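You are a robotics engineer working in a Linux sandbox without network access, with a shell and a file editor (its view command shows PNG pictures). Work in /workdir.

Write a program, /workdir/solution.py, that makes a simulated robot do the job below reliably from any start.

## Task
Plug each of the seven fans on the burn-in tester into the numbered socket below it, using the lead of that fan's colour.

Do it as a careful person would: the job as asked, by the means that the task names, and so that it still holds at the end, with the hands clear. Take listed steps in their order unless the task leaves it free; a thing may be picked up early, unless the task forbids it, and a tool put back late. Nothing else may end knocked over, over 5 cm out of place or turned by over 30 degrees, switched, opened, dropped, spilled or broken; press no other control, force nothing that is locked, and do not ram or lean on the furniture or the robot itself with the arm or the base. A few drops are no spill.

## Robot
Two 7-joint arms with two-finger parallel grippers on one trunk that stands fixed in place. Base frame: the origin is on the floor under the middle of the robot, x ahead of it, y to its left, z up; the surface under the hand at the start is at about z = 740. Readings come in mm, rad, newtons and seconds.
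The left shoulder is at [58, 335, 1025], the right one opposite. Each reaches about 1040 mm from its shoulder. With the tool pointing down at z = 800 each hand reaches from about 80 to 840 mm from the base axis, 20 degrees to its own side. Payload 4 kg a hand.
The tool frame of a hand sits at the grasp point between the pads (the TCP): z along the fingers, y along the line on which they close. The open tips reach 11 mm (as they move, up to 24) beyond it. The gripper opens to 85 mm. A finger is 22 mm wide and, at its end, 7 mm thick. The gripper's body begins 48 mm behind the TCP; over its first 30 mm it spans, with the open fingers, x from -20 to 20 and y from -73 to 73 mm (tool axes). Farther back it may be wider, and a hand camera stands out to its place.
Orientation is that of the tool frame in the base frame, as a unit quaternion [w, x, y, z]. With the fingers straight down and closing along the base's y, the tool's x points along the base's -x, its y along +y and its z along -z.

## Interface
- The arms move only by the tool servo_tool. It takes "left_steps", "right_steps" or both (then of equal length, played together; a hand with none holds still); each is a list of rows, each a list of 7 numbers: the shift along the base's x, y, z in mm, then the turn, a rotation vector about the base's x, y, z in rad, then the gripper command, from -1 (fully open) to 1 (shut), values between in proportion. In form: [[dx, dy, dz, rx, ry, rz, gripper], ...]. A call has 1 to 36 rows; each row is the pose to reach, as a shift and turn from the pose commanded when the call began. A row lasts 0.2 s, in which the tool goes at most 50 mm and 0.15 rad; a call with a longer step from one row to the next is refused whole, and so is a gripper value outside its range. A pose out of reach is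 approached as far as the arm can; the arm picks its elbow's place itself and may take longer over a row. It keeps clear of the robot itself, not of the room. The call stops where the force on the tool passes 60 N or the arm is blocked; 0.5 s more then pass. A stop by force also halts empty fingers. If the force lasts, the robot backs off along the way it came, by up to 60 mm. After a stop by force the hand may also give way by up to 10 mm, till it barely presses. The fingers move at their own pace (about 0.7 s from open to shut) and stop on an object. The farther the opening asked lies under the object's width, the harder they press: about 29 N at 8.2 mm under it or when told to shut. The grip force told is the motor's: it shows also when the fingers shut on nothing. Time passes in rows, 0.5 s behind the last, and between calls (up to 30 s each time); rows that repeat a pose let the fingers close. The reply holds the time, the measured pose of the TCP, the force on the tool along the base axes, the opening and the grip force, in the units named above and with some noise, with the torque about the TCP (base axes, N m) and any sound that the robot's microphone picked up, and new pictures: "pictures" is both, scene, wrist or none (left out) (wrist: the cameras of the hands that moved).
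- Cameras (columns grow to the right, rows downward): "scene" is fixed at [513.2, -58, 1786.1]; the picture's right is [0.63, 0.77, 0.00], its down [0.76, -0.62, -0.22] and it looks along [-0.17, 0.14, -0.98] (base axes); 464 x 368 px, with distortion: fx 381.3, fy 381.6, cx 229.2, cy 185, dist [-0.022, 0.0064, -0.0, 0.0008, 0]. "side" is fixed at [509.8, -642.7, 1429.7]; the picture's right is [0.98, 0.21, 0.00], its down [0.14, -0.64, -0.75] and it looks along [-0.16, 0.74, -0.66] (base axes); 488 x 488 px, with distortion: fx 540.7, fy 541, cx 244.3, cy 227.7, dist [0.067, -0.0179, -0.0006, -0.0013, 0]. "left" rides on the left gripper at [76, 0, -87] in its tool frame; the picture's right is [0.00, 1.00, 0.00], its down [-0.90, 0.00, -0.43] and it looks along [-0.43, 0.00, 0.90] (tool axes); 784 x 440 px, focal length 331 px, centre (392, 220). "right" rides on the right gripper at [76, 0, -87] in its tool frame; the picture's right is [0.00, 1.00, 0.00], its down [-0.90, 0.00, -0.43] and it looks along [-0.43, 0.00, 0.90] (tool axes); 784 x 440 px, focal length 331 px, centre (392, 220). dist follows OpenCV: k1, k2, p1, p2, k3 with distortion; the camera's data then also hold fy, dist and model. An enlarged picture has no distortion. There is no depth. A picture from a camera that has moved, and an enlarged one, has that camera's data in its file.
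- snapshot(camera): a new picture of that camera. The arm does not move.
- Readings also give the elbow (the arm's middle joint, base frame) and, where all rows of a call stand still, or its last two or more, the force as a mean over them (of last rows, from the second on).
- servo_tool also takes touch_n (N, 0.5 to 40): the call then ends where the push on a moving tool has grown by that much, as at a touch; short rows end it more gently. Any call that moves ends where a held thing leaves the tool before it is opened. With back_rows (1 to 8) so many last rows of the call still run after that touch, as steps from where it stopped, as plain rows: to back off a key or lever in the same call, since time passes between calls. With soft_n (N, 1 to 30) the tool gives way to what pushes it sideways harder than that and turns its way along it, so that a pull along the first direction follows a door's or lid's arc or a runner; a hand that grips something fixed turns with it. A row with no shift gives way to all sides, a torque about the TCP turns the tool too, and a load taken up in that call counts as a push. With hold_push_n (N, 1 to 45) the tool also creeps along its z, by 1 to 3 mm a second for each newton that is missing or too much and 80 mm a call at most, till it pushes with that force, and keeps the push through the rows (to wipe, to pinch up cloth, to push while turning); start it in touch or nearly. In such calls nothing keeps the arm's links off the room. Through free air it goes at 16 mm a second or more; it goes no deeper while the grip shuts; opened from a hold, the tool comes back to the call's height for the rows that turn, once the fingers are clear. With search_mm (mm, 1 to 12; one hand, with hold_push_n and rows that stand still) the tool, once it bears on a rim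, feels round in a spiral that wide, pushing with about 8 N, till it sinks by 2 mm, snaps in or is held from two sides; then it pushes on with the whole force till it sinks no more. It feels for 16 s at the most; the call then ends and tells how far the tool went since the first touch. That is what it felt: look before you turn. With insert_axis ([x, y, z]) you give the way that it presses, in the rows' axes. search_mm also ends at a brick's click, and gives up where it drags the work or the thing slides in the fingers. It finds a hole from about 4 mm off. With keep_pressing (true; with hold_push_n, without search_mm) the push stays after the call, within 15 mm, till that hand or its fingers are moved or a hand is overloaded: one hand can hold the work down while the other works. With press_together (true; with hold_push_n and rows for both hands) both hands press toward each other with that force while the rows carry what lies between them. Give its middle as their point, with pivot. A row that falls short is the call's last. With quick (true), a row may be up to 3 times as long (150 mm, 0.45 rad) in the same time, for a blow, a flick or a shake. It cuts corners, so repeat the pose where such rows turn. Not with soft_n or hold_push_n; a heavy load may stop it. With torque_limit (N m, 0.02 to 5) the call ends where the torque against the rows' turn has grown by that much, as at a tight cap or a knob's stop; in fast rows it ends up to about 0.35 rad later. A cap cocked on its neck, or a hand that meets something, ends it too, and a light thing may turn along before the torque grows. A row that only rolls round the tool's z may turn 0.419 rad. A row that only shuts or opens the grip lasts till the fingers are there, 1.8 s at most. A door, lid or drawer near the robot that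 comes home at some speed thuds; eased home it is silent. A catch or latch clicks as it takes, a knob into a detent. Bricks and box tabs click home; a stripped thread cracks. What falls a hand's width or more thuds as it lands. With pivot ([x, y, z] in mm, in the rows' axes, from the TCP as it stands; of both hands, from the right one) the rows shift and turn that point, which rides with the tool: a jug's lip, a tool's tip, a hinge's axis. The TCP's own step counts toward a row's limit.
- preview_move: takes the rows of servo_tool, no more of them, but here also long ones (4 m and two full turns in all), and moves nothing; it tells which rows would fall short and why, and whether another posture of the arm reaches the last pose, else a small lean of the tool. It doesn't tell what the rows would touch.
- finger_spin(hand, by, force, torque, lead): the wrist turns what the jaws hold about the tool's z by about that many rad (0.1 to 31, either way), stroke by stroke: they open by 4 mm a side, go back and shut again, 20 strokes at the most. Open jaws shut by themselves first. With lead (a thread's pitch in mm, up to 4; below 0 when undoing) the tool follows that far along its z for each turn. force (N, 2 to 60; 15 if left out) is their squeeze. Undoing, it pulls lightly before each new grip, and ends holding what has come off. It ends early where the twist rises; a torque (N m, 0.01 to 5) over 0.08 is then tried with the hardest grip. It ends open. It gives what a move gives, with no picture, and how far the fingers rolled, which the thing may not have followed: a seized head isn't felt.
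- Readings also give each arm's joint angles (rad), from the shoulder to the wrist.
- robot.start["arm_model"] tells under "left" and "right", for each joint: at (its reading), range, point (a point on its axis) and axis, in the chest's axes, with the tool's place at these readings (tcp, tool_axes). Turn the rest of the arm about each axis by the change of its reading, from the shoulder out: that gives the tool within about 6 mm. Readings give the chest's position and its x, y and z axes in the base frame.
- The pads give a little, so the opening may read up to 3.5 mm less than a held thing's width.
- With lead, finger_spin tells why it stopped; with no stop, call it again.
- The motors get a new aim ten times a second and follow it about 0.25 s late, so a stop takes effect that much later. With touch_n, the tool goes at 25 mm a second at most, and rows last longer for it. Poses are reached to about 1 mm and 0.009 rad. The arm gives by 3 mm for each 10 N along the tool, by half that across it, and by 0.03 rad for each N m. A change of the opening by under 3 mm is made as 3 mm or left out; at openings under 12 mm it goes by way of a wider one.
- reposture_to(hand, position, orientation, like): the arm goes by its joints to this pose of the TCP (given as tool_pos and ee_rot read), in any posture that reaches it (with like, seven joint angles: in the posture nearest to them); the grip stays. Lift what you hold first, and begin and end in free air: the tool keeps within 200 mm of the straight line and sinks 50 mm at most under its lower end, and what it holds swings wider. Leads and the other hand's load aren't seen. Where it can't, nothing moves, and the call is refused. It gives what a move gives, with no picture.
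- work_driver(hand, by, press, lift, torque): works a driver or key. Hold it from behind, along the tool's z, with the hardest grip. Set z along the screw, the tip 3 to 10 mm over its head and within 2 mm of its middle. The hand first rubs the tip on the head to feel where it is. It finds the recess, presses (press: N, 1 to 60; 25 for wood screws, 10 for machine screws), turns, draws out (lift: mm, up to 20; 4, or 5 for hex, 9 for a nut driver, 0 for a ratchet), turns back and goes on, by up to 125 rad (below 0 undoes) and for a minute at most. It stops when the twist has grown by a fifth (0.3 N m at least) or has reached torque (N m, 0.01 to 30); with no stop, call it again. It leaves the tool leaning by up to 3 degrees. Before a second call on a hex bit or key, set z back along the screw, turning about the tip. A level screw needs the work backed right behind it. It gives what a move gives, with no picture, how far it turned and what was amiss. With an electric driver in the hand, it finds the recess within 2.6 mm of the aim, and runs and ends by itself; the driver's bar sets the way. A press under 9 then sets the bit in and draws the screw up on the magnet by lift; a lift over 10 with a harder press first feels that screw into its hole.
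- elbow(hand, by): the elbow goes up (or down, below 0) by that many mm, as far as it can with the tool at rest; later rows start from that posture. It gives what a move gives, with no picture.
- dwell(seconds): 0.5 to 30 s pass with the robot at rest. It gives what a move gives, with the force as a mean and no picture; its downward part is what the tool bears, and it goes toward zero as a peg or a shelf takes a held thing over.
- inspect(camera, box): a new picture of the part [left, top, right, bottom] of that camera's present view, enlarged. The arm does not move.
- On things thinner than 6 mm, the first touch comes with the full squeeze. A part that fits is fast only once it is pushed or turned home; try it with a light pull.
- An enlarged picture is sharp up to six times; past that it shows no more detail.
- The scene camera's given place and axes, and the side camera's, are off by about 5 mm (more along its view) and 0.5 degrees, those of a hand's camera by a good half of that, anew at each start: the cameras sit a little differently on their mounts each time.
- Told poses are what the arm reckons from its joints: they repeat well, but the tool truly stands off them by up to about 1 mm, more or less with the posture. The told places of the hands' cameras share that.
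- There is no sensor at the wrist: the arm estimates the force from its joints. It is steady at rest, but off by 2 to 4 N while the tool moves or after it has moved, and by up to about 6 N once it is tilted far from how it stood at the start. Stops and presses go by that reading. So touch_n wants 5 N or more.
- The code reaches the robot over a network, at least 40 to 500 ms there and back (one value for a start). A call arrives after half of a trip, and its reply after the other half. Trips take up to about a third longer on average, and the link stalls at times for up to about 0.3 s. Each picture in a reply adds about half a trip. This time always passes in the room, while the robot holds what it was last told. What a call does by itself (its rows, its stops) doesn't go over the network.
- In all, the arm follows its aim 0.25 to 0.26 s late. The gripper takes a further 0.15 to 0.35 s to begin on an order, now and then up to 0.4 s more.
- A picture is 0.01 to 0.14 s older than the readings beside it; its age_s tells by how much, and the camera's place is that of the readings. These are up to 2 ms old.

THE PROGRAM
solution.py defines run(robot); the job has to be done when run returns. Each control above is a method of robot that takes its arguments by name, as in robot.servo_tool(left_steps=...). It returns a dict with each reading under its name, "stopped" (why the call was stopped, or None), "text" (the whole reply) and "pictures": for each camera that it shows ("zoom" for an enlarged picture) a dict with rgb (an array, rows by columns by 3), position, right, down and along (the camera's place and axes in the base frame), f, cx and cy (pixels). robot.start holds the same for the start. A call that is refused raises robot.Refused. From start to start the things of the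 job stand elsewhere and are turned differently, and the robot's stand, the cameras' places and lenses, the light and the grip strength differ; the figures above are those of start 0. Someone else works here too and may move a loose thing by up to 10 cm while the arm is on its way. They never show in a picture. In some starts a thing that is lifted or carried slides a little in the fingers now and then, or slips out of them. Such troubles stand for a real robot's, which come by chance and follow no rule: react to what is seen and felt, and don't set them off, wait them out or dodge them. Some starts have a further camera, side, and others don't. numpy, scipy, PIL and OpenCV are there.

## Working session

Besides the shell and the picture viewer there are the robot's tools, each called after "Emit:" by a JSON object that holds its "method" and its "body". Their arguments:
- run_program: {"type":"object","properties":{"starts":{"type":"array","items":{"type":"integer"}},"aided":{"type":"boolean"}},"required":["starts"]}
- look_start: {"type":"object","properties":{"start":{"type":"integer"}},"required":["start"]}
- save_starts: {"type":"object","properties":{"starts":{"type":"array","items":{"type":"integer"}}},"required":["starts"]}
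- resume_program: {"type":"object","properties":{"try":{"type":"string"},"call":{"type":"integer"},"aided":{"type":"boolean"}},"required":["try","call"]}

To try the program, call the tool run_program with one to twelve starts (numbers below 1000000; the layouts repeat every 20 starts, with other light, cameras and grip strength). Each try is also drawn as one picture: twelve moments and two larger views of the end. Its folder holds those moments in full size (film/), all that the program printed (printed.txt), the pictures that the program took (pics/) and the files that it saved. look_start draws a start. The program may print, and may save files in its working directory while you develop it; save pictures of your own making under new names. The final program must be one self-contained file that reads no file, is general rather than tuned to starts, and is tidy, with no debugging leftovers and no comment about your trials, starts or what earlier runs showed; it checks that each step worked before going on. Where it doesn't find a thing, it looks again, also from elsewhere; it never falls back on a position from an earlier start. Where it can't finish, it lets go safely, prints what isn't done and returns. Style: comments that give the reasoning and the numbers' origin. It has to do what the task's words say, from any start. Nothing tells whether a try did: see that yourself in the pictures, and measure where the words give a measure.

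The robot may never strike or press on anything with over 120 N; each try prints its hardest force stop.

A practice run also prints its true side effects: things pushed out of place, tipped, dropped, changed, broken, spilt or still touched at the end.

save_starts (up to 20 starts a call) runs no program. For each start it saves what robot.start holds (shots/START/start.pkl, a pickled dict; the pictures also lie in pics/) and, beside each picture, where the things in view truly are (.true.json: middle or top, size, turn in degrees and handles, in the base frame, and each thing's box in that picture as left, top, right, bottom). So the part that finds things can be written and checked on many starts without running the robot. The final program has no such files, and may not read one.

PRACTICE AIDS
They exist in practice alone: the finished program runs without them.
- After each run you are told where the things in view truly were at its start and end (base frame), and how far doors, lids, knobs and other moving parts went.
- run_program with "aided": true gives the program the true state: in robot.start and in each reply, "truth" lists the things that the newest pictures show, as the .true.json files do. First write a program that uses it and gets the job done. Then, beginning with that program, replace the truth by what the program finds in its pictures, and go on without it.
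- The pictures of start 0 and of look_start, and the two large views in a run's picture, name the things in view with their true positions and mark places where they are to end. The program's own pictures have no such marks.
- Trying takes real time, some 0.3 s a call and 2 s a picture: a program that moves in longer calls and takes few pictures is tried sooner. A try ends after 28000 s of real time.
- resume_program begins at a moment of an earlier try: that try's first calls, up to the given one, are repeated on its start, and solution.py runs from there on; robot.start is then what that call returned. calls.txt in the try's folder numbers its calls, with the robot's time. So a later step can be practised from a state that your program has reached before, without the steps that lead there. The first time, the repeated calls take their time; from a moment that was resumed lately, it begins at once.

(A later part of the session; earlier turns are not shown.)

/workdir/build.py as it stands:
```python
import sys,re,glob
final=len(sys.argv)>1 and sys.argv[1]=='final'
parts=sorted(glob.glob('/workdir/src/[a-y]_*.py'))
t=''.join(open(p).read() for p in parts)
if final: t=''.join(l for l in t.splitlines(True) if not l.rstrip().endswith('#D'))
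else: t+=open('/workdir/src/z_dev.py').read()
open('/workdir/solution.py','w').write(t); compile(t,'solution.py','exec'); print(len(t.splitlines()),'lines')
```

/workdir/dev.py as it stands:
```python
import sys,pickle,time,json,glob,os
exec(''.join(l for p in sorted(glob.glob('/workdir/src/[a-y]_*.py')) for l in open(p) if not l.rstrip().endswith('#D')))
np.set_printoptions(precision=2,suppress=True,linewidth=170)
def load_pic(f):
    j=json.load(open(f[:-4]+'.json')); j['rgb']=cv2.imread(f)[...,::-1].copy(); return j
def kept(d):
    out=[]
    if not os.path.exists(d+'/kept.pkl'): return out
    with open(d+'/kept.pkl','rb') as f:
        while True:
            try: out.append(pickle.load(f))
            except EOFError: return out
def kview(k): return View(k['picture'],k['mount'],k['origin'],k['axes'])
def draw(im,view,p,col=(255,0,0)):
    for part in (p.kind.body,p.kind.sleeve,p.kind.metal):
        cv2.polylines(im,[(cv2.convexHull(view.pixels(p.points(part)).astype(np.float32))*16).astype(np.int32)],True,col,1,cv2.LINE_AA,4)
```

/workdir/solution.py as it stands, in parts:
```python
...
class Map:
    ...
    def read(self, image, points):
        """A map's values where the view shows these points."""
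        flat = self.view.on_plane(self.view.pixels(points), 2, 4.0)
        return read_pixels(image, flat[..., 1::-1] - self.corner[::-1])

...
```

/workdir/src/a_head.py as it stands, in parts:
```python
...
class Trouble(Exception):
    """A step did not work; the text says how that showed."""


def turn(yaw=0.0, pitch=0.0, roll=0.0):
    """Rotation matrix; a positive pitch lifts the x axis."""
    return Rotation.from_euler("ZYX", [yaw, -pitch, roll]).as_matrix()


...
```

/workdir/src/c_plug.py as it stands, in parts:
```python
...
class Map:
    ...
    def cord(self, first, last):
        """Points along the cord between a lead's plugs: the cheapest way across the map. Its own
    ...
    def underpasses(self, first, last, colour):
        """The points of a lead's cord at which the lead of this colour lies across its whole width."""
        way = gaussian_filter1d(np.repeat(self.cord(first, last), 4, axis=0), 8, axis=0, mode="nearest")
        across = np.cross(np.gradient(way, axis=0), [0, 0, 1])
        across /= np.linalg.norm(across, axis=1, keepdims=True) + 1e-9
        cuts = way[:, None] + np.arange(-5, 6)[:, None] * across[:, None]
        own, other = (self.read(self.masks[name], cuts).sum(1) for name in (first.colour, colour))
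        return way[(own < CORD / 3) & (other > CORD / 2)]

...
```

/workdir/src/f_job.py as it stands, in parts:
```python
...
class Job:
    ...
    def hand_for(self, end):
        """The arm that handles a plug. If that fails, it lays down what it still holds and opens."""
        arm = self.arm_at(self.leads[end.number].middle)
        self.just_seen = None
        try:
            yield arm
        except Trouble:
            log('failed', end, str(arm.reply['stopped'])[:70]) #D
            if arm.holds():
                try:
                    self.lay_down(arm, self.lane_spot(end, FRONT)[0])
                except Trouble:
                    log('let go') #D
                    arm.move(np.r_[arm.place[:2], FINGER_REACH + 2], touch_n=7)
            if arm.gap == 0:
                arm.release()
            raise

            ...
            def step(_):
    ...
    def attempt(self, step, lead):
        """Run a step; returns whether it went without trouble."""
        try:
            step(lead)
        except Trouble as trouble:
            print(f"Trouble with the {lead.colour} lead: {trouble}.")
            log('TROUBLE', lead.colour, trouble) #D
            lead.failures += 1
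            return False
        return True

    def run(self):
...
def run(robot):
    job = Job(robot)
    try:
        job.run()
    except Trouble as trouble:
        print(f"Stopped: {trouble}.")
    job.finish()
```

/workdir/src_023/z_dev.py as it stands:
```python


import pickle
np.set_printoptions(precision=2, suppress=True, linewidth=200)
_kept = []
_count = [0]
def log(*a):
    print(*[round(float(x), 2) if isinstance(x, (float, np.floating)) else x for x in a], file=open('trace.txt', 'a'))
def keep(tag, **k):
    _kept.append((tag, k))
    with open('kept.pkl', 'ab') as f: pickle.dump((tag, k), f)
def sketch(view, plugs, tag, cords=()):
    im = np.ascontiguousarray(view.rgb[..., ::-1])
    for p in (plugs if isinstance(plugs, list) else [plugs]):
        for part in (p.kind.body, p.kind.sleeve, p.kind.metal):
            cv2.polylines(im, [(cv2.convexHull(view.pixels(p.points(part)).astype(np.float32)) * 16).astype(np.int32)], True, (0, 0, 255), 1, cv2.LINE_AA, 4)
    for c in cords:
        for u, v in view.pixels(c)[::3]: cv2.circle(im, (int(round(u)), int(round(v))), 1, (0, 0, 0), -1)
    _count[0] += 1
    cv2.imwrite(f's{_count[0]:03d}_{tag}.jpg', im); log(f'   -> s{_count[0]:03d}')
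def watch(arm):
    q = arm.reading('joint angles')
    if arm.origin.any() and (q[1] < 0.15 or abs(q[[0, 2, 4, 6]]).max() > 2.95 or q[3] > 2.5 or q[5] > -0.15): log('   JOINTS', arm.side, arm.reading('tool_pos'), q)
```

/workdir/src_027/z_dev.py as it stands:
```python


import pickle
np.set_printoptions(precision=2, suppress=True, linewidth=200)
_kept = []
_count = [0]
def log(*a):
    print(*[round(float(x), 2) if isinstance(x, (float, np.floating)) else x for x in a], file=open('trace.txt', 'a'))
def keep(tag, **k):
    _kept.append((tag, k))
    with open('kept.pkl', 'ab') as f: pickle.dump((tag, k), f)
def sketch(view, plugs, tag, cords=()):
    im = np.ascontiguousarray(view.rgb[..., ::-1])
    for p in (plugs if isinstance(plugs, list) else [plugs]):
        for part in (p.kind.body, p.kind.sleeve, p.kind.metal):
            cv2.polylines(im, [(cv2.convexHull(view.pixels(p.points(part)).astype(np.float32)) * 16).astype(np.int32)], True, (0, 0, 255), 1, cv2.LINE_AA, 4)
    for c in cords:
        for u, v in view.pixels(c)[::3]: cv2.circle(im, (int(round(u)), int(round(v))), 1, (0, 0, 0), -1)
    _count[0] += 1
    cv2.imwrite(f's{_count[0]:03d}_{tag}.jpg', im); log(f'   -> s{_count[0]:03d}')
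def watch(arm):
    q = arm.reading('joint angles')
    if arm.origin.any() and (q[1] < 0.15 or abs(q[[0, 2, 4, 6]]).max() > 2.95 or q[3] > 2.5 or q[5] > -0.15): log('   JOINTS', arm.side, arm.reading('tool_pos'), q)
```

View /workdir/v/a.png

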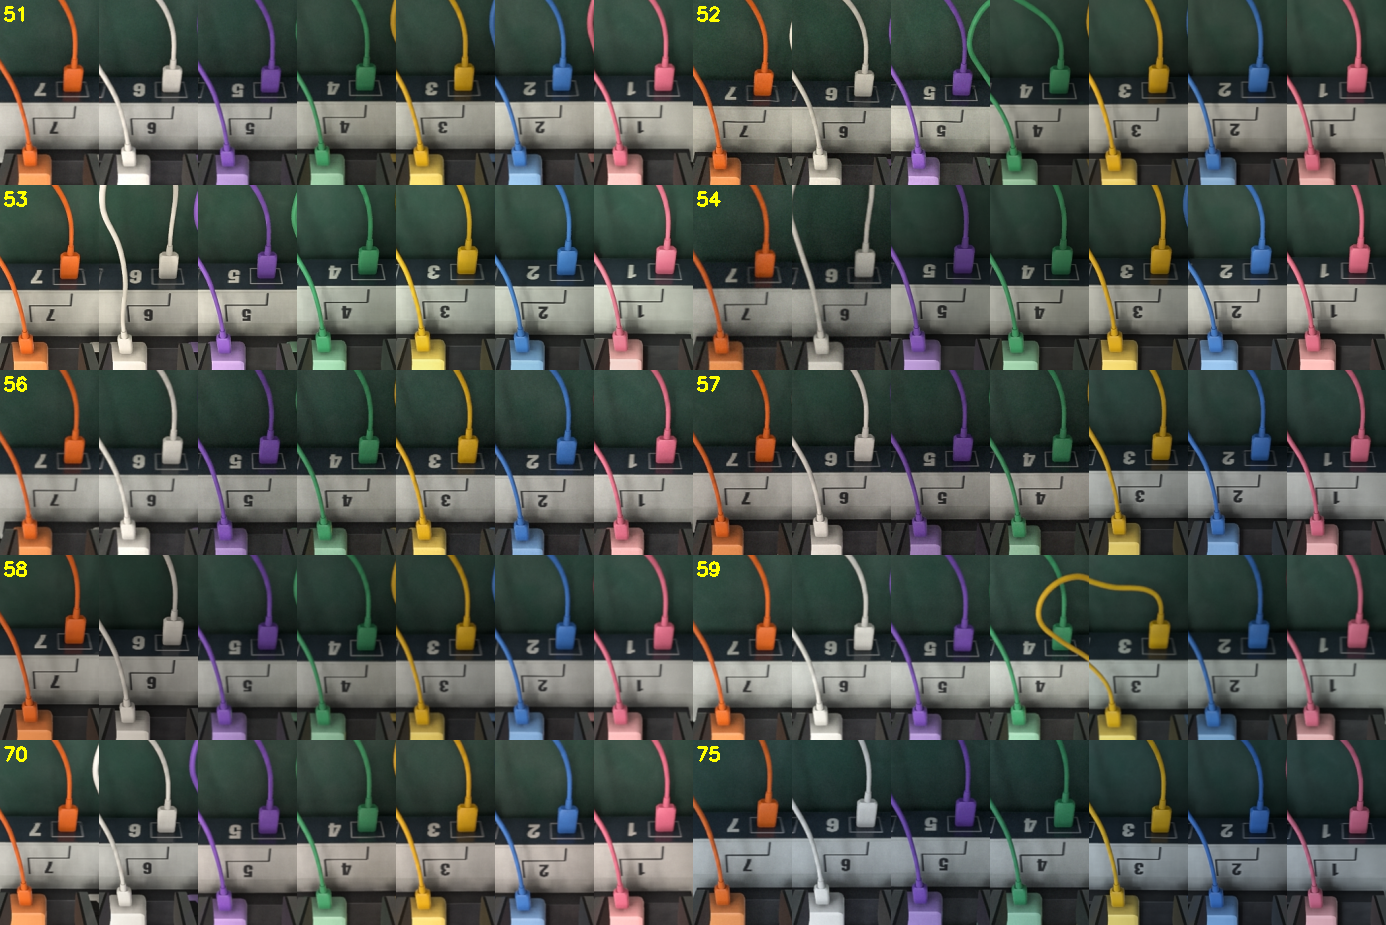

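```bash
cd /workdir && cp -r src src_038 && python build.py final && awk 'length>120 {print FILENAME": "FNR}' solution.py; grep -n 'log(\|keep(\|sketch(\|watch(\|#D\|open(\|truth\|start [0-9]\|trial\|earlier' solution.py; python -m pyflakes solution.py 2>&1 | head; python -m pycodestyle --max-line-length=120 solution.py 2>&1 | head -20; python - <<'E'
import ast,re
s=open('/workdir/solution.py').read()
t=ast.parse(s)
names=[n.id for n in ast.walk(t) if isinstance(n,ast.Name)]+[n.attr for n in ast.walk(t) if isinstance(n,ast.Attribute)]
from collections import Counter
c=Counter(names)
for n in ast.walk(t):
    if isinstance(n,(ast.FunctionDef,ast.ClassDef)) and c[n.name]==0: print('unused def',n.name)
    if isinstance(n,(ast.Import,ast.ImportFrom)):
        for a in n.names:
            if c[a.asname or a.name]==0: print('unused import',a.name)
for n in t.body:
    if isinstance(n,ast.Assign):
        for x in ast.walk(n.targets[0]):
            if isinstance(x,ast.Name) and c[x.id]<2: print('unused const',x.id)
E
grep -n '#' solution.py | sed 's/  */ /g' | cut -c1-170 | head -150
```

```text
1368 lines
174:        light = np.log(cv2.GaussianBlur(view.rgb.min(2).astype(np.float32), (0, 0), 1) + 15)
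python3.13: No module named pyflakes
python3.13: No module named pycodestyle
unused def __init__
unused def __init__
unused def __init__
unused def __init__
unused def __init__
unused def __str__
unused def __init__
unused def __init__
20:# The tester, as triangulated from enlarged hand-camera pictures.
22:PORTS = SOCKETS + [49.6, -40.0, 52.0] # each fan's port, above its socket
23:PANEL_TOP = 51.3 # height of the panel's upper edge
25:TABLE_Z = 740.0 # base frame, from the robot's data sheet
27:# Hues of the leads and their fans in degrees; white has none.
31:# The gripper, from its data sheet.
34:TOOL_DOWN = np.diag([-1.0, 1.0, -1.0]) # fingers down, closing along y
35:FINGER_REACH = 24.0 # tips beyond the TCP when nearly shut
37:# The hand cameras in the tool frame, from their data sheet.
78:# ---------------------------------------------------------------- pictures
89: self.centre = np.array([picture["cx"], picture["cy"]]) - 0.5 # to pixel indices
132: table[:8, :8] = True # never empty
134: # The weakest lead has as much chroma as the table has brightness, white is twice
135: # as bright and green three times as green; the steps lie about half way.
165:# -------------------------------------------------------------- the tester
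176: valid[268:] = 0 # the open fingers begin at this row
179: best_score, best = 0.25, None # an edge seen whole scores up to 0.6
218: blur = 0.7 / per_mm / step # the camera blurs by about 0.7 px
238: # Mount: a good half of 5 mm and 0.5 degrees (data sheet). Tester: the rough find.
261: # The empty port shows, so nothing hides that end face.
269: wanted = 0.0 if hue is None else 0.4 # the fans are pastel
274:# --------------------------------------------------------------- the plugs
284:CORD, SLEEVE = 3.6, 5.6 # thickness of the cord, and of the sleeve between it and a plug's body
310: pose: np.ndarray # x, y, z, yaw, pitch, roll
311: quality: float = 0.0 # the share of its outline that the pictures confirmed
340: # No edge shows where body, sleeve and cord run into each other.
356: # No true edge shows where the pads mirror a plug's colour, or where a white one meets its glinting tip.
364: fall = profile[:, :-4] - profile[:, 4:] # over two pixels
387: # Neighbouring edge points err alike, about 16 of them; so the guess counts 16 times.
401:LYING = [10, 10, 0.4, 0.6, 0.04, 0.04] # how far a guessed pose on the table may be off,
402:PROPPED = [10, 10, 5, 0.6, 0.04, 0.04] # one on top of a seated plug,
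403:IN_HOLE = [3, 1, 0.3, 0.02, 0.02, 0.02] # and one in a socket or port
404:GOOD = 0.55 # outline share from which a plug counts as seen
405:SURE = 0.85 # and from which no other pose need be tried
461: return points[way[3:-3]] * [1, 1, 0.6] # the first 6 mm go between the fingers anyway
478: # A plug fills a 10 mm square; a cord, 3.6 mm thick, fills less than half of it.
523: # The metal tip may glint as white as a white plug, so it counts for nothing either.
533:# ---------------------------------------------------------------- the arms
546: self.gap = FULL_OPENING # the opening last asked for
547: self.load = None # the held plug, with its place and rotation in the hand
624: # From on top of a cord the pads still reach a plug.
674:# ---------------------------------------------------- room for the fingers
676:CLEAR = 150.0 # TCP height at which the fingers pass over the fans (97 high) and the cords
677:LOW = 125.0 # the same for a hand that is level and nearly shut
678:ROOMY = 1.5 # least room asked round the fingers; poses are reached to about 1 mm
679:CRAMPED = -2.0 # with less, the rounded plugs no longer yield and the fingers land on them
680:MAX_YAW = 1.4 # turned farther, the hand's camera would swing over the fans
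682:TOW_LIFT = np.array([0, 0, 12.0]) # takes the fingertips over loose plugs, 9 mm high
692: gap: float # the opening on the way down
693: firm: bool # whether the plug can be pushed home with it
712: # A seated plug is flush with the face round its hole, so the fingers stay 3 mm behind its front.
715: # The fingers square a plug that lies askew between them.
717: # By its rear end a plug can at least be moved.
723: # The lower tip ends 1.5 mm over the table; a raised plug is taken at its own height.
764: # A cord only pulls, so the plug goes within 90 degrees of its rear.
771:# ---------------------------------------------------------------- the leads
773:LAG = 42.0 # how far one plug may go ahead before the springy cord splays the other
774:FRONT = -48.0 # the x at which a plug waits before the panel, with room for the turned hand
775:ASIDE = 4.0 # a small plug waits this far left of its port; seating the wide one draws it right
776:SHIFTS = 8 # a walk from 200 mm back takes five shifts
786: self.lying = None # the loose plug, as last seen
787: self.near = np.r_[-70, self.hole[1]] # where to look for it first
788: self.missed = set() # numbers of the grips that failed where it lies
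821: self.middle = (SOCKETS[number, 1] + PORTS[number, 1]) / 2 # the y of its lane
823: self.cord = np.zeros((0, 3)) # points of it on the table, as last seen
824: self.failures = 0 # since its last step that worked
825: self.shifts = 0 # how often one of its plugs was only laid elsewhere
826: self.tows = 0 # how often it was to be towed out of a tight place
827: self.unlinks = 0 # how often it was to be freed from its left neighbour
851: # The lanes are 40 mm apart. A plug waits until the other has left its lane, so the cord isn't crossed.
860:# ----------------------------------------------------------------- the job
862:TRIES = 8 # failures in a row after which a lead is given up
863:TOWS = 5 # a towed plug lags behind its cord, so it may take several
864:UNLINKS = 3 # each round undoes one twist of two cords
865:STEPS = 120 # some four times what the job needs
867:SEARCH, SHIFT, SOCKET, PORT = range(4) # the stages of a lead
868:FREE, MAKING_WAY, CROSSING = range(3) # kinds of shifts, the most welcome first
875: rank: tuple # the lower, the sooner
882: self.busy = None # the arm that is over the tester
883: self.table = None # the map of the last look
884: self.just_seen = None # the lead that it was aimed at, until something is touched
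890: # ---- arms
910: # ---- looking
933: # Near and far, turned and tilted: that tells the mount's errors from the tester's.
940: if count >= 18: # five pictures show about 30 holes
980: # ---- planning
1012: # The arms don't reach the table nearer than 250 mm to the trunk's axis.
1077: # A lead that keeps failing lets the others by; they may be what hinders it.
1082: # ---- handling
1111: # The fingers have drawn the plug into their middle and squared it.
1130: # At 20 mm the fingertips pass over other plugs; at 45 the cord does, and they clear seated ones.
1139: # The plug is measured over the dark table, where every colour shows.
1145: # From above, height and pitch show no better than they are known from the pick.
1158: # The arm gives 1.5 mm for each 10 N, so steps of 3 mm raise the push gently: up to the 30 N
1159: # of the stiffest push fit once the tip is in, but on the rim not so far that the plug slides.
1167: # Take the strain off, or the hand would jump at the panel as it opens.
1174: # The rim guides a plug in from a good millimetre off, so further pushes aim that far aside.
1201: # ---- the steps
1232: arm.take(pinch, CORD - 1.3) # so thin a thing sinks into the pads
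1257: side = np.sign(top.number - bottom.number) # from the top lead to the other
1277: return # the fresh look shows that its turn has not come yet
1290: # Left as it is, the first arch would hoist the other lead and leave its plug dangling.
1310: # Against its fan, half of a small plug's outline is faint; an empty hole scores under 0.2.
1339: # What went wrong may have pulled at the plugs round about.
```

```bash
cd /workdir && python - <<'E'
p='src/a_head.py'; s=open(p).read()
s=s.replace('''    """A step did not work; the text says how that showed."""

''','''    """A step did not work; the text says how that showed."""


# A picture that shows too little leaves a fit with no points; that is a failed step, too.
FAILED_STEP = (Trouble, ValueError, cv2.error)

''')
open(p,'w').write(s)
p='src/f_job.py'; s=open(p).read()
print(s.count('except Trouble'))
s=s.replace('''            yield arm
        except Trouble:''','''            yield arm
        except FAILED_STEP:''')
s=s.replace('''            step(lead)
        except Trouble as trouble:''','''            step(lead)
        except FAILED_STEP as trouble:''')
s=s.replace('''        job.run()
    except Trouble as trouble:''','''        job.run()
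    except FAILED_STEP as trouble:''')
open(p,'w').write(s)
p='src/c_plug.py'; s=open(p).read()
old='''        way = gaussian_filter1d(np.repeat(self.cord(first, last), 4, axis=0), 8, axis=0, mode="nearest")
'''
new='''        way = self.cord(first, last)
        if not len(way):
            return way
        way = gaussian_filter1d(np.repeat(way, 4, axis=0), 8, axis=0, mode="nearest")
'''
assert old in s
s=s.replace(old,new)
open(p,'w').write(s)
E
python build.py final; diff <(cat src_038/*.py) <(cat src/*.py); python -c "
import numpy as np
print(np.zeros((5,3))[[]].shape, issubclass(np.linalg.LinAlgError, ValueError))"; sed -n 1,75p solution.py
```

```text
4
1375 lines
46a47,50
> # A picture that shows too little leaves a fit with no points; that is a failed step, too.
> FAILED_STEP = (Trouble, ValueError, cv2.error)
> 
> 
466c470,473
<         way = gaussian_filter1d(np.repeat(self.cord(first, last), 4, axis=0), 8, axis=0, mode="nearest")
---
>         way = self.cord(first, last)
>         if not len(way):
>             return way
>         way = gaussian_filter1d(np.repeat(way, 4, axis=0), 8, axis=0, mode="nearest")
1209c1216
<         except Trouble:
---
>         except FAILED_STEP:
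1353c1360
<         except Trouble as trouble:
---
>         except FAILED_STEP as trouble:
1395c1402
<     except Trouble as trouble:
---
>     except FAILED_STEP as trouble:
(0, 3) True
"""Plug the seven fans of the burn-in tester into their sockets.

Only the hand cameras are used. All places are in the tester's frame, in mm:
the origin lies on the table under socket 4, x runs into the panel, y to the
left and z up.
"""
from contextlib import contextmanager
from dataclasses import dataclass
from itertools import islice, product

import cv2
import numpy as np
from scipy.ndimage import gaussian_filter1d
from scipy.optimize import linear_sum_assignment
from scipy.sparse import coo_array
from scipy.sparse.csgraph import dijkstra
from scipy.spatial import KDTree
from scipy.spatial.transform import Rotation

# The tester, as triangulated from enlarged hand-camera pictures.
SOCKETS = np.array([[0.0, 240.0 - 80.0 * i, 30.0] for i in range(7)])
PORTS = SOCKETS + [49.6, -40.0, 52.0]   # each fan's port, above its socket
PANEL_TOP = 51.3                        # height of the panel's upper edge
PANEL_LENGTH, PANEL_MIDDLE = 600.0, -20.0
TABLE_Z = 740.0                         # base frame, from the robot's data sheet

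# Hues of the leads and their fans in degrees; white has none.
HUES = {"pink": 346, "orange": 21, "yellow": 45, "green": 145,
        "blue": 214, "purple": 266, "white": None}

# The gripper, from its data sheet.
FULL_OPENING = 85.0
FINGER_WIDTH, FINGER_THICKNESS = 22.0, 7.5
TOOL_DOWN = np.diag([-1.0, 1.0, -1.0])  # fingers down, closing along y
FINGER_REACH = 24.0                     # tips beyond the TCP when nearly shut

# The hand cameras in the tool frame, from their data sheet.
CAMERA_PLACE = np.array([76.0, 0.0, -87.0])
CAMERA_AXES = np.array([[0, 1, 0], [-0.90, 0, -0.43], [-0.43, 0, 0.90]])
CAMERA_FOCAL, CAMERA_CENTRE = 331.0, np.array([392, 220])


class Trouble(Exception):
    """A step did not work; the text says how that showed."""


# A picture that shows too little leaves a fit with no points; that is a failed step, too.
FAILED_STEP = (Trouble, ValueError, cv2.error)


def turn(yaw=0.0, pitch=0.0, roll=0.0):
    """Rotation matrix; a positive pitch lifts the x axis."""
    return Rotation.from_euler("ZYX", [yaw, -pitch, roll]).as_matrix()


def angles(rotation):
    """Yaw, pitch and roll of a rotation matrix, as `turn` takes them."""
    return Rotation.from_matrix(rotation).as_euler("ZYX") * [1, -1, 1]


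def ramp(value, low, high):
    return np.clip((value - low) / (high - low), 0.0, 1.0)


def peak_offset(before, at, after):
    """Where a parabola through three evenly spaced values has its top."""
    return 0.5 * (before - after) / np.minimum(before - 2 * at + after, -1e-9)


def robust_solve(misses, x, prior, spread, rounds):
    """Gauss-Newton from x on misses given in standard deviations; outliers lose
    weight. The result is also held to `prior`, within about `spread`."""
    for _ in range(rounds):
        r = misses(x)
        jacobian = np.array([(misses(x + 1e-5 * e) - r) / 1e-5 for e in np.eye(len(x))])
```

```bash
cd /workdir && python -c "
import random
random.seed(2412)
l=list(range(20)); random.shuffle(l)
s=[random.randrange(10,49999)*20+k for k in l]
print(s[:10]); print(s[10:])"; md5sum solution.py; cp solution.py final_039.py
```

```text
[791808, 330104, 220269, 250838, 634874, 246371, 72263, 818081, 343893, 64406]
[477157, 671622, 184459, 389725, 534516, 648092, 171727, 72980, 178975, 29750]
892dc8a3d330154e4920ec9dd8e060aa  solution.py
```

Emit:
{"method": "run_program", "body": {"starts": [791808,330104,220269,250838,634874,246371,72263,818081,343893,64406]}}

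```text
start 791808: the program ran to its end; ended at 684 s after 457 calls; force stops 0; side effects: none; picture: runs/039_start791808/film.png
truly, at the start (base frame, mm): test lead middle [402.0, 319.0, 742.0]; wide plug middle [469.0, 361.0, 744.0], turned -73.0 degrees; small plug middle [481.0, 323.0, 744.0], turned -73.0 degrees; test lead middle [365.0, 267.0, 742.0]; wide plug middle [444.0, 267.0, 744.0], turned -105.0 degrees; small plug middle [434.0, 229.0, 744.0], turned -105.0 degrees; test lead middle [421.0, 204.0, 742.0]; wide plug middle [499.0, 183.0, 744.0], turned -128.0 degrees; small plug middle [474.0, 152.0, 744.0], turned -128.0 degrees; test lead middle [359.0, 72.0, 742.0]; wide plug middle [430.0, 108.0, 744.0], turned -78.0 degrees; small plug middle [438.0, 69.0, 744.0], turned -78.0 degrees; test lead middle [412.0, -10.0, 742.0]; wide plug middle [482.0, 27.0, 744.0], turned -77.0 degrees; small plug middle [491.0, -12.0, 744.0], turned -77.0 degrees; test lead middle [414.0, -67.0, 742.0]
truly, at the end (base frame, mm): test lead middle [480.0, 302.0, 797.0]; wide plug middle [524.0, 340.0, 770.0], turned -90.0 degrees; small plug middle [574.0, 300.0, 822.0], turned -90.0 degrees; test lead middle [480.0, 222.0, 798.0]; wide plug middle [524.0, 260.0, 770.0], turned -90.0 degrees; small plug middle [574.0, 220.0, 822.0], turned -90.0 degrees; test lead middle [484.0, 133.0, 797.0]; wide plug middle [524.0, 180.0, 770.0], turned -90.0 degrees; small plug middle [574.0, 140.0, 822.0], turned -90.0 degrees; test lead middle [480.0, 62.0, 797.0]; wide plug middle [524.0, 100.0, 770.0], turned -90.0 degrees; small plug middle [574.0, 60.0, 822.0], turned -90.0 degrees; test lead middle [480.0, -18.0, 796.0]; wide plug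 middle [524.0, 20.0, 770.0], turned -90.0 degrees; small plug middle [574.0, -20.0, 822.0], turned -90.0 degrees; test lead middle [480.0, -98.0, 797.0]
All seven fans are plugged in.

start 330104: the program ran to its end; ended at 730 s after 446 calls; force stops 0; side effects: none; picture: runs/039_start330104/film.png
truly, at the start (base frame, mm): test lead middle [322.0, 402.0, 742.0]; wide plug middle [400.0, 396.0, 744.0], turned -109.0 degrees; small plug middle [387.0, 358.0, 744.0], turned -109.0 degrees; test lead middle [283.0, 247.0, 742.0]; wide plug middle [361.0, 261.0, 744.0], turned -95.0 degrees; small plug middle [357.0, 221.0, 744.0], turned -95.0 degrees; test lead middle [319.0, 170.0, 742.0]; wide plug middle [397.0, 186.0, 744.0], turned -93.0 degrees; small plug middle [394.0, 146.0, 744.0], turned -93.0 degrees; test lead middle [317.0, 50.0, 742.0]; wide plug middle [377.0, 95.0, 744.0], turned -60.0 degrees; small plug middle [397.0, 60.0, 744.0], turned -60.0 degrees; test lead middle [290.0, -5.0, 743.0]; wide plug middle [363.0, 14.0, 744.0], turned -84.0 degrees; small plug middle [366.0, -26.0, 744.0], turned -84.0 degrees; test lead middle [222.0, -41.0, 742.0]
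truly, at the end (base frame, mm): test lead middle [380.0, 302.0, 798.0]; wide plug middle [424.0, 340.0, 770.0], turned -90.0 degrees; small plug middle [474.0, 300.0, 822.0], turned -90.0 degrees; test lead middle [380.0, 222.0, 797.0]; wide plug middle [424.0, 260.0, 770.0], turned -90.0 degrees; small plug middle [474.0, 220.0, 822.0], turned -90.0 degrees; test lead middle [379.0, 143.0, 797.0]; wide plug middle [424.0, 180.0, 770.0], turned -90.0 degrees; small plug middle [474.0, 140.0, 822.0], turned -90.0 degrees; test lead middle [377.0, 72.0, 799.0]; wide plug middle [424.0, 100.0, 770.0], turned -90.0 degrees; small plug middle [474.0, 60.0, 822.0], turned -90.0 degrees; test lead middle [377.0, -9.0, 798.0]; wide plug middle [424.0, 20.0, 770.0], turned -90.0 degrees; small plug middle [474.0, -20.0, 822.0], turned -90.0 degrees; test lead middle [380.0, -97.0, 797.0]
All seven fans are plugged in.

start 220269: the program ran to its end; ended at 780 s after 484 calls; force stops 0; side effects: none; picture: runs/039_start220269/film.png
truly, at the start (base frame, mm): test lead middle [379.0, 299.0, 742.0]; wide plug middle [445.0, 345.0, 744.0], turned -69.0 degrees; small plug middle [455.0, 305.0, 744.0], turned -69.0 degrees; test lead middle [347.0, 245.0, 743.0]; wide plug middle [426.0, 241.0, 745.0], turned -108.0 degrees; small plug middle [415.0, 207.0, 744.0], turned -104.0 degrees; test lead middle [442.0, 200.0, 742.0]; wide plug middle [495.0, 262.0, 744.0], turned -81.0 degrees; small plug middle [501.0, 222.0, 744.0], turned -81.0 degrees; test lead middle [394.0, 79.0, 742.0]; wide plug middle [471.0, 96.0, 744.0], turned -93.0 degrees; small plug middle [469.0, 56.0, 744.0], turned -93.0 degrees; test lead middle [421.0, -2.0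, 742.0]; wide plug middle [499.0, 13.0, 744.0], turned -93.0 degrees; small plug middle [496.0, -27.0, 744.0], turned -93.0 degrees; test lead middle [355.0, -73.0, 742.0]
truly, at the end (base frame, mm): test lead middle [480.0, 302.0, 797.0]; wide plug middle [524.0, 340.0, 770.0], turned -90.0 degrees; small plug middle [574.0, 300.0, 822.0], turned -90.0 degrees; test lead middle [480.0, 222.0, 797.0]; wide plug middle [524.0, 260.0, 770.0], turned -90.0 degrees; small plug middle [574.0, 220.0, 822.0], turned -90.0 degrees; test lead middle [498.0, 122.0, 795.0]; wide plug middle [524.0, 180.0, 770.0], turned -90.0 degrees; small plug middle [574.0, 140.0, 822.0], turned -90.0 degrees; test lead middle [480.0, 62.0, 797.0]; wide plug middle [524.0, 100.0, 770.0], turned -90.0 degrees; small plug middle [574.0, 60.0, 822.0], turned -90.0 degrees; test lead middle [479.0, -17.0, 797.0]; wide plug middle [524.0, 20.0, 770.0], turned -90.0 degrees; small plug middle [574.0, -20.0, 822.0], turned -90.0 degrees; test lead middle [480.0, -97.0, 798.0]
All seven fans are plugged in.

start 250838: the program ran to its end; ended at 893 s after 431 calls; force stops 0; side effects: none; picture: runs/039_start250838/film.png
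truly, at the start (base frame, mm): test lead middle [446.0, 443.0, 742.0]; wide plug middle [525.0, 440.0, 744.0], turned -107.0 degrees; small plug middle [514.0, 402.0, 744.0], turned -107.0 degrees; test lead middle [478.0, 285.0, 742.0]; wide plug middle [553.0, 308.0, 744.0], turned -88.0 degrees; small plug middle [555.0, 268.0, 744.0], turned -88.0 degrees; test lead middle [413.0, 167.0, 742.0]; wide plug middle [467.0, 224.0, 744.0], turned -58.0 degrees; small plug middle [488.0, 190.0, 744.0], turned -58.0 degrees; test lead middle [460.0, 120.0, 742.0]; wide plug middle [532.0, 150.0, 744.0], turned -83.0 degrees; small plug middle [537.0, 110.0, 744.0], turned -83.0 degrees; test lead middle [453.0, 48.0, 742.0]; wide plug middle [530.0, 64.0, 744.0], turned -93.0 degrees; small plug middle [528.0, 24.0, 744.0], turned -93.0 degrees; test lead middle [459.0, -36.0, 742.0]
truly, at the end (base frame, mm): test lead middle [530.0, 352.0, 797.0]; wide plug middle [574.0, 390.0, 770.0], turned -90.0 degrees; small plug middle [624.0, 350.0, 822.0], turned -90.0 degrees; test lead middle [530.0, 272.0, 798.0]; wide plug middle [574.0, 310.0, 770.0], turned -90.0 degrees; small plug middle [624.0, 270.0, 822.0], turned -90.0 degrees; test lead middle [529.0, 193.0, 797.0]; wide plug middle [574.0, 230.0, 770.0], turned -90.0 degrees; small plug middle [624.0, 190.0, 822.0], turned -90.0 degrees; test lead middle [530.0, 112.0, 797.0]; wide plug middle [574.0, 150.0, 770.0], turned -90.0 degrees; small plug middle [624.0, 110.0, 822.0], turned -90.0 degrees; test lead middle [529.0, 32.0, 797.0]; wide plug middle [574.0, 70.0, 770.0], turned -90.0 degrees; small plug middle [624.0, 30.0, 822.0], turned -90.0 degrees; test lead middle [530.0, -47.0, 797.0]
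All seven fans are plugged in.

start 634874: the program ran to its end; ended at 859 s after 513 calls; force stops 0; side effects: none; picture: runs/039_start634874/film.png
truly, at the start (base frame, mm): test lead middle [288.0, 398.0, 742.0]; wide plug middle [366.0, 389.0, 744.0], turned -112.0 degrees; small plug middle [351.0, 352.0, 744.0], turned -112.0 degrees; test lead middle [362.0, 318.0, 742.0]; wide plug middle [442.0, 322.0, 744.0], turned -105.0 degrees; small plug middle [432.0, 283.0, 744.0], turned -105.0 degrees; test lead middle [342.0, 226.0, 742.0]; wide plug middle [419.0, 241.0, 744.0], turned -93.0 degrees; small plug middle [417.0, 201.0, 744.0], turned -93.0 degrees; test lead middle [331.0, 131.0, 742.0]; wide plug middle [407.0, 150.0, 744.0], turned -91.0 degrees; small plug middle [406.0, 110.0, 744.0], turned -91.0 degrees; test lead middle [304.0, 37.0, 742.0]; wide plug middle [374.0, 73.0, 744.0], turned -77.0 degrees; small plug middle [382.0, 34.0, 744.0], turned -77.0 degrees; test lead middle [343.0, -32.0, 742.0]
truly, at the end (base frame, mm): test lead middle [430.0, 352.0, 797.0]; wide plug middle [474.0, 390.0, 770.0], turned -90.0 degrees; small plug middle [524.0, 350.0, 822.0], turned -90.0 degrees; test lead middle [431.0, 269.0, 797.0]; wide plug middle [474.0, 310.0, 770.0], turned -90.0 degrees; small plug middle [524.0, 270.0, 822.0], turned -90.0 degrees; test lead middle [429.0, 193.0, 797.0]; wide plug middle [474.0, 230.0, 770.0], turned -90.0 degrees; small plug middle [524.0, 190.0, 822.0], turned -90.0 degrees; test lead middle [430.0, 112.0, 797.0]; wide plug middle [474.0, 150.0, 770.0], turned -90.0 degrees; small plug middle [524.0, 110.0, 822.0], turned -90.0 degrees; test lead middle [429.0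, 32.0, 796.0]; wide plug middle [474.0, 70.0, 770.0], turned -90.0 degrees; small plug middle [524.0, 30.0, 822.0], turned -90.0 degrees; test lead middle [428.0, -38.0, 796.0]
All seven fans are plugged in.

start 246371: the program ran to its end; ended at 765 s after 455 calls; force stops 0; side effects: none; picture: runs/039_start246371/film.png
truly, at the start (base frame, mm): test lead middle [416.0, 398.0, 742.0]; wide plug middle [497.0, 412.0, 744.0], turned -92.0 degrees; small plug middle [485.0, 372.0, 744.0], turned -91.0 degrees; test lead middle [403.0, 334.0, 742.0]; wide plug middle [476.0, 308.0, 744.0], turned -122.0 degrees; small plug middle [458.0, 277.0, 744.0], turned -126.0 degrees; test lead middle [353.0, 160.0, 742.0]; wide plug middle [431.0, 178.0, 744.0], turned -92.0 degrees; small plug middle [429.0, 138.0, 744.0], turned -92.0 degrees; test lead middle [419.0, 97.0, 742.0]; wide plug middle [495.0, 119.0, 744.0], turned -89.0 degrees; small plug middle [495.0, 79.0, 744.0], turned -89.0 degrees; test lead middle [419.0, -7.0, 742.0]; wide plug middle [494.0, 19.0, 744.0], turned -86.0 degrees; small plug middle [496.0, -21.0, 744.0], turned -86.0 degrees; test lead middle [414.0, -76.0, 742.0]
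truly, at the end (base frame, mm): test lead middle [480.0, 302.0, 797.0]; wide plug middle [524.0, 340.0, 770.0], turned -90.0 degrees; small plug middle [574.0, 300.0, 822.0], turned -90.0 degrees; test lead middle [480.0, 222.0, 797.0]; wide plug middle [524.0, 260.0, 770.0], turned -90.0 degrees; small plug middle [574.0, 220.0, 822.0], turned -90.0 degrees; test lead middle [480.0, 142.0, 797.0]; wide plug middle [524.0, 180.0, 770.0], turned -90.0 degrees; small plug middle [574.0, 140.0, 822.0], turned -90.0 degrees; test lead middle [480.0, 62.0, 797.0]; wide plug middle [524.0, 100.0, 770.0], turned -90.0 degrees; small plug middle [574.0, 60.0, 822.0], turned -90.0 degrees; test lead middle [479.0, -17.0, 798.0]; wide plug middle [524.0, 20.0, 770.0], turned -90.0 degrees; small plug middle [574.0, -20.0, 822.0], turned -90.0 degrees; test lead middle [480.0, -98.0, 798.0]
All seven fans are plugged in.

start 72263: the program ran to its end; ended at 759 s after 438 calls; force stops 0; side effects: none; picture: runs/039_start72263/film.png
truly, at the start (base frame, mm): test lead middle [391.0, 302.0, 742.0]; wide plug middle [468.0, 288.0, 744.0], turned -115.0 degrees; small plug middle [451.0, 252.0, 744.0], turned -115.0 degrees; test lead middle [417.0, 191.0, 742.0]; wide plug middle [495.0, 203.0, 744.0], turned -97.0 degrees; small plug middle [491.0, 163.0, 744.0], turned -97.0 degrees; test lead middle [436.0, 108.0, 742.0]; wide plug middle [513.0, 127.0, 744.0], turned -91.0 degrees; small plug middle [512.0, 87.0, 744.0], turned -91.0 degrees; test lead middle [426.0, 23.0, 742.0]; wide plug middle [502.0, 43.0, 744.0], turned -90.0 degrees; small plug middle [502.0, 3.0, 744.0], turned -90.0 degrees; test lead middle [473.0, -69.0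, 742.0]; wide plug middle [542.0, -32.0, 744.0], turned -77.0 degrees; small plug middle [551.0, -71.0, 744.0], turned -77.0 degrees; test lead middle [434.0, -142.0, 742.0]
truly, at the end (base frame, mm): test lead middle [530.0, 252.0, 797.0]; wide plug middle [574.0, 290.0, 770.0], turned -90.0 degrees; small plug middle [624.0, 250.0, 822.0], turned -90.0 degrees; test lead middle [530.0, 172.0, 797.0]; wide plug middle [574.0, 210.0, 770.0], turned -90.0 degrees; small plug middle [624.0, 170.0, 822.0], turned -90.0 degrees; test lead middle [530.0, 92.0, 796.0]; wide plug middle [574.0, 130.0, 770.0], turned -90.0 degrees; small plug middle [624.0, 90.0, 822.0], turned -90.0 degrees; test lead middle [530.0, 13.0, 797.0]; wide plug middle [574.0, 50.0, 770.0], turned -90.0 degrees; small plug middle [624.0, 10.0, 822.0], turned -90.0 degrees; test lead middle [529.0, -67.0, 797.0]; wide plug middle [574.0, -30.0, 770.0], turned -90.0 degrees; small plug middle [624.0, -70.0, 822.0], turned -90.0 degrees; test lead middle [530.0, -147.0, 797.0]
All seven fans are plugged in.

start 818081: the program ran to its end; ended at 793 s after 514 calls; force stops 0; side effects: none; picture: runs/039_start818081/film.png
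truly, at the start (base frame, mm): test lead middle [295.0, 238.0, 743.0]; wide plug middle [375.0, 239.0, 744.0], turned -106.0 degrees; small plug middle [360.0, 193.0, 745.0], turned -108.0 degrees; test lead middle [356.0, 188.0, 742.0]; wide plug middle [434.0, 202.0, 744.0], turned -95.0 degrees; small plug middle [430.0, 162.0, 744.0], turned -94.0 degrees; test lead middle [321.0, 61.0, 742.0]; wide plug middle [395.0, 88.0, 744.0], turned -84.0 degrees; small plug middle [399.0, 48.0, 744.0], turned -84.0 degrees; test lead middle [363.0, -26.0, 742.0]; wide plug middle [438.0, -3.0, 744.0], turned -88.0 degrees; small plug middle [439.0, -43.0, 744.0], turned -88.0 degrees; test lead middle [306.0, -105.0, 742.0]; wide plug middle [381.0, -80.0, 744.0], turned -86.0 degrees; small plug middle [384.0, -119.0, 744.0], turned -86.0 degrees; test lead middle [351.0, -175.0, 742.0]
truly, at the end (base frame, mm): test lead middle [430.0, 203.0, 798.0]; wide plug middle [474.0, 240.0, 770.0], turned -90.0 degrees; small plug middle [524.0, 200.0, 822.0], turned -90.0 degrees; test lead middle [430.0, 122.0, 797.0]; wide plug middle [474.0, 160.0, 770.0], turned -90.0 degrees; small plug middle [524.0, 120.0, 822.0], turned -90.0 degrees; test lead middle [429.0, 42.0, 797.0]; wide plug middle [474.0, 80.0, 770.0], turned -90.0 degrees; small plug middle [524.0, 40.0, 822.0], turned -90.0 degrees; test lead middle [430.0, -38.0, 797.0]; wide plug middle [474.0, 0.0, 770.0], turned -90.0 degrees; small plug middle [524.0, -40.0, 822.0], turned -90.0 degrees; test lead middle [429.0, -117.0, 797.0]; wide plug middle [474.0, -80.0, 770.0], turned -90.0 degrees; small plug middle [524.0, -120.0, 822.0], turned -90.0 degrees; test lead middle [430.0, -198.0, 797.0]
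All seven fans are plugged in.

start 343893: the program ran to its end; ended at 1002 s after 546 calls; force stops 0; side effects: none; picture: runs/039_start343893/film.png
truly, at the start (base frame, mm): test lead middle [412.0, 372.0, 742.0]; wide plug middle [490.0, 359.0, 744.0], turned -115.0 degrees; small plug middle [473.0, 323.0, 744.0], turned -115.0 degrees; test lead middle [461.0, 292.0, 742.0]; wide plug middle [539.0, 301.0, 744.0], turned -98.0 degrees; small plug middle [533.0, 262.0, 744.0], turned -98.0 degrees; test lead middle [464.0, 185.0, 742.0]; wide plug middle [540.0, 203.0, 744.0], turned -91.0 degrees; small plug middle [540.0, 163.0, 744.0], turned -91.0 degrees; test lead middle [407.0, 95.0, 742.0]; wide plug middle [482.0, 120.0, 744.0], turned -87.0 degrees; small plug middle [484.0, 80.0, 744.0], turned -87.0 degrees; test lead middle [442.0, 9.0, 742.0]; wide plug middle [516.0, 35.0, 744.0], turned -85.0 degrees; small plug middle [519.0, -5.0, 744.0], turned -85.0 degrees; test lead middle [452.0, -93.0, 742.0]
truly, at the end (base frame, mm): test lead middle [530.0, 302.0, 798.0]; wide plug middle [574.0, 340.0, 770.0], turned -90.0 degrees; small plug middle [624.0, 300.0, 822.0], turned -90.0 degrees; test lead middle [530.0, 222.0, 798.0]; wide plug middle [574.0, 260.0, 770.0], turned -90.0 degrees; small plug middle [624.0, 220.0, 822.0], turned -90.0 degrees; test lead middle [530.0, 142.0, 797.0]; wide plug middle [574.0, 180.0, 770.0], turned -90.0 degrees; small plug middle [624.0, 140.0, 822.0], turned -90.0 degrees; test lead middle [530.0, 62.0, 797.0]; wide plug middle [574.0, 100.0, 770.0], turned -90.0 degrees; small plug middle [624.0, 60.0, 822.0], turned -90.0 degrees; test lead middle [529.0, -17.0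, 797.0]; wide plug middle [574.0, 20.0, 770.0], turned -90.0 degrees; small plug middle [624.0, -20.0, 822.0], turned -90.0 degrees; test lead middle [527.0, -84.0, 802.0]
All seven fans are plugged in.

start 64406: the program ran to its end; ended at 859 s after 517 calls; force stops 0; side effects: none; picture: runs/039_start64406/film.png
truly, at the start (base frame, mm): test lead middle [331.0, 259.0, 742.0]; wide plug middle [405.0, 288.0, 744.0], turned -84.0 degrees; small plug middle [409.0, 249.0, 744.0], turned -84.0 degrees; test lead middle [357.0, 167.0, 742.0]; wide plug middle [426.0, 206.0, 744.0], turned -76.0 degrees; small plug middle [436.0, 167.0, 744.0], turned -76.0 degrees; test lead middle [423.0, 102.0, 742.0]; wide plug middle [494.0, 138.0, 744.0], turned -78.0 degrees; small plug middle [502.0, 99.0, 744.0], turned -78.0 degrees; test lead middle [354.0, 43.0, 743.0]; wide plug middle [430.0, 63.0, 744.0], turned -91.0 degrees; small plug middle [430.0, 22.0, 745.0], turned -91.0 degrees; test lead middle [425.0, 26.0, 742.0]; wide plug middle [501.0, 47.0, 744.0], turned -89.0 degrees; small plug middle [501.0, 7.0, 744.0], turned -89.0 degrees; test lead middle [396.0, -166.0, 742.0]
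truly, at the end (base frame, mm): test lead middle [480.0, 252.0, 798.0]; wide plug middle [524.0, 290.0, 770.0], turned -90.0 degrees; small plug middle [574.0, 250.0, 822.0], turned -90.0 degrees; test lead middle [480.0, 172.0, 798.0]; wide plug middle [524.0, 210.0, 770.0], turned -90.0 degrees; small plug middle [574.0, 170.0, 822.0], turned -90.0 degrees; test lead middle [480.0, 92.0, 797.0]; wide plug middle [524.0, 130.0, 770.0], turned -90.0 degrees; small plug middle [574.0, 90.0, 822.0], turned -90.0 degrees; test lead middle [480.0, 13.0, 797.0]; wide plug middle [524.0, 50.0, 770.0], turned -90.0 degrees; small plug middle [574.0, 10.0, 822.0], turned -90.0 degrees; test lead middle [479.0, -66.0, 797.0]; wide plug middle [524.0, -30.0, 770.0], turned -90.0 degrees; small plug middle [574.0, -70.0, 822.0], turned -90.0 degrees; test lead middle [480.0, -148.0, 797.0]
All seven fans are plugged in.
```

```bash
cd /workdir && d=runs/039_start791808; ls $d $d/film; ls $d/pics | tail -32 | tr '\n' ' '; cat $d/printed.txt | tail -5; cat fin.py
```

```text
runs/039_start791808:
calls.txt
film
film.png
pics
printed.txt
solution.py

runs/039_start791808/film:
00_0s.png
01_40s.png
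02_77s.png
03_102s.png
04_127s.png
05_161s.png
06_226s.png
07_283s.png
08_353s.png
09_436s.png
10_599s.png
11_684s.png
457_zoom.json 457_zoom.png 463_zoom.json 463_zoom.png 475_zoom.json 475_zoom.png 476_zoom.json 476_zoom.png 479_zoom.json 479_zoom.png 480_zoom.json 480_zoom.png 483_zoom.json 483_zoom.png 485_zoom.json 485_zoom.png 490_zoom.json 490_zoom.png 491_zoom.json 491_zoom.png 494_zoom.json 494_zoom.png 495_zoom.json 495_zoom.png 498_zoom.json 498_zoom.png 499_zoom.json 499_zoom.png 502_zoom.json 502_zoom.png 503_zoom.json 503_zoom.png All seven fans are plugged in.
exec(open('/workdir/dev.py').read())
# usage: fin.py 'NNN_*' -> strip of the final check views per run (plane x=0..), v/a.png
ims=[]
for d in sorted(glob.glob('/workdir/runs/'+sys.argv[1]),key=lambda d:int(d.split('start')[1])):
    ks={k['number']:k for t,k in kept(d) if t=='check'}
    if len(ks)<7: print(d,'no check'); continue
    row=np.hstack([ks[n]['picture']['rgb'][20:300,392-75:392+75,::-1] for n in range(6,-1,-1)]).copy()
    row=cv2.resize(row,None,fx=.66,fy=.66,interpolation=cv2.INTER_AREA)
    cv2.putText(row,d.split('start')[1],(3,20),0,.6,(0,255,255),2); ims.append(row)
if len(ims)%2: ims.append(ims[0]*0)
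cv2.imwrite('/workdir/v/a.png',np.vstack([np.hstack(ims[i:i+2]) for i in range(0,len(ims),2)]))
```

View /workdir/runs/039_start220269/film.png

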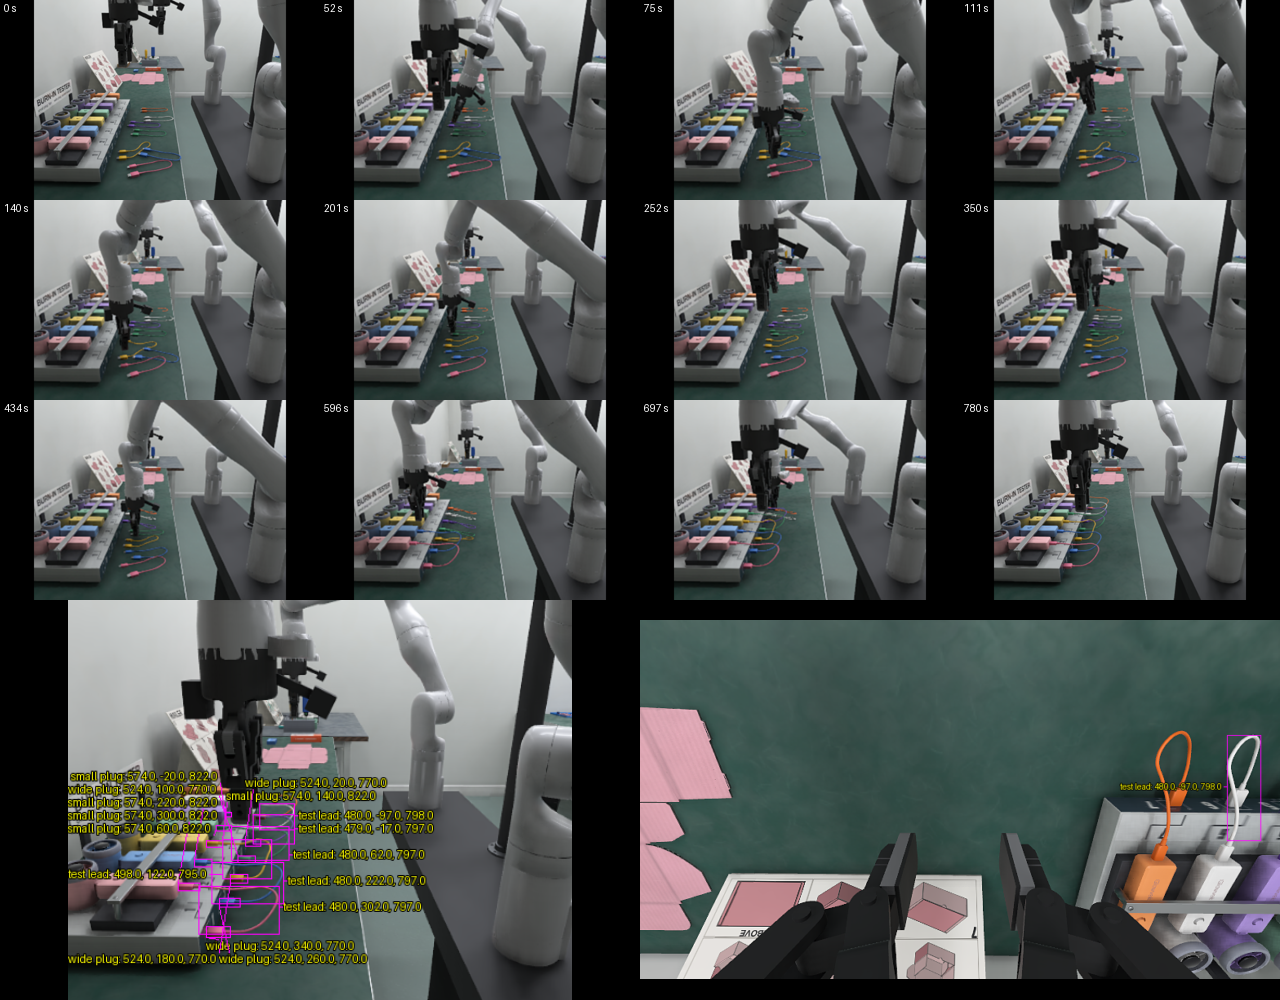

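```bash
cd /workdir && cat > fin2.py <<'E'
import sys,glob,cv2,numpy as np
rows=[]
for d in sorted(glob.glob('/workdir/runs/'+sys.argv[1])):
    z=sorted(glob.glob(d+'/pics/*_zoom.png'),key=lambda p:int(p.split('/')[-1].split('_')[0]))[-14:]
    ims=[]
    for p in z:
        im=cv2.imread(p); h,w=im.shape[:2]
        ims.append(cv2.resize(im[h//5:h*4//5,w//5:w*4//5],(100,100),interpolation=cv2.INTER_AREA))
    row=np.hstack(ims); cv2.putText(row,d.split('start')[1],(2,13),0,.45,(0,255,255),1); rows.append(row)
cv2.imwrite('/workdir/v/a.png',np.vstack(rows))
E
python fin2.py '039_*'; for d in runs/039_*; do echo $d $(cat $d/printed.txt | tr '\n' '|'); done
```

```text
runs/039_start220269 All seven fans are plugged in.|
runs/039_start246371 All seven fans are plugged in.|
runs/039_start250838 All seven fans are plugged in.|
runs/039_start330104 All seven fans are plugged in.|
runs/039_start343893 All seven fans are plugged in.|
runs/039_start634874 All seven fans are plugged in.|
runs/039_start64406 All seven fans are plugged in.|
runs/039_start72263 All seven fans are plugged in.|
runs/039_start791808 All seven fans are plugged in.|
runs/039_start818081 All seven fans are plugged in.|
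```

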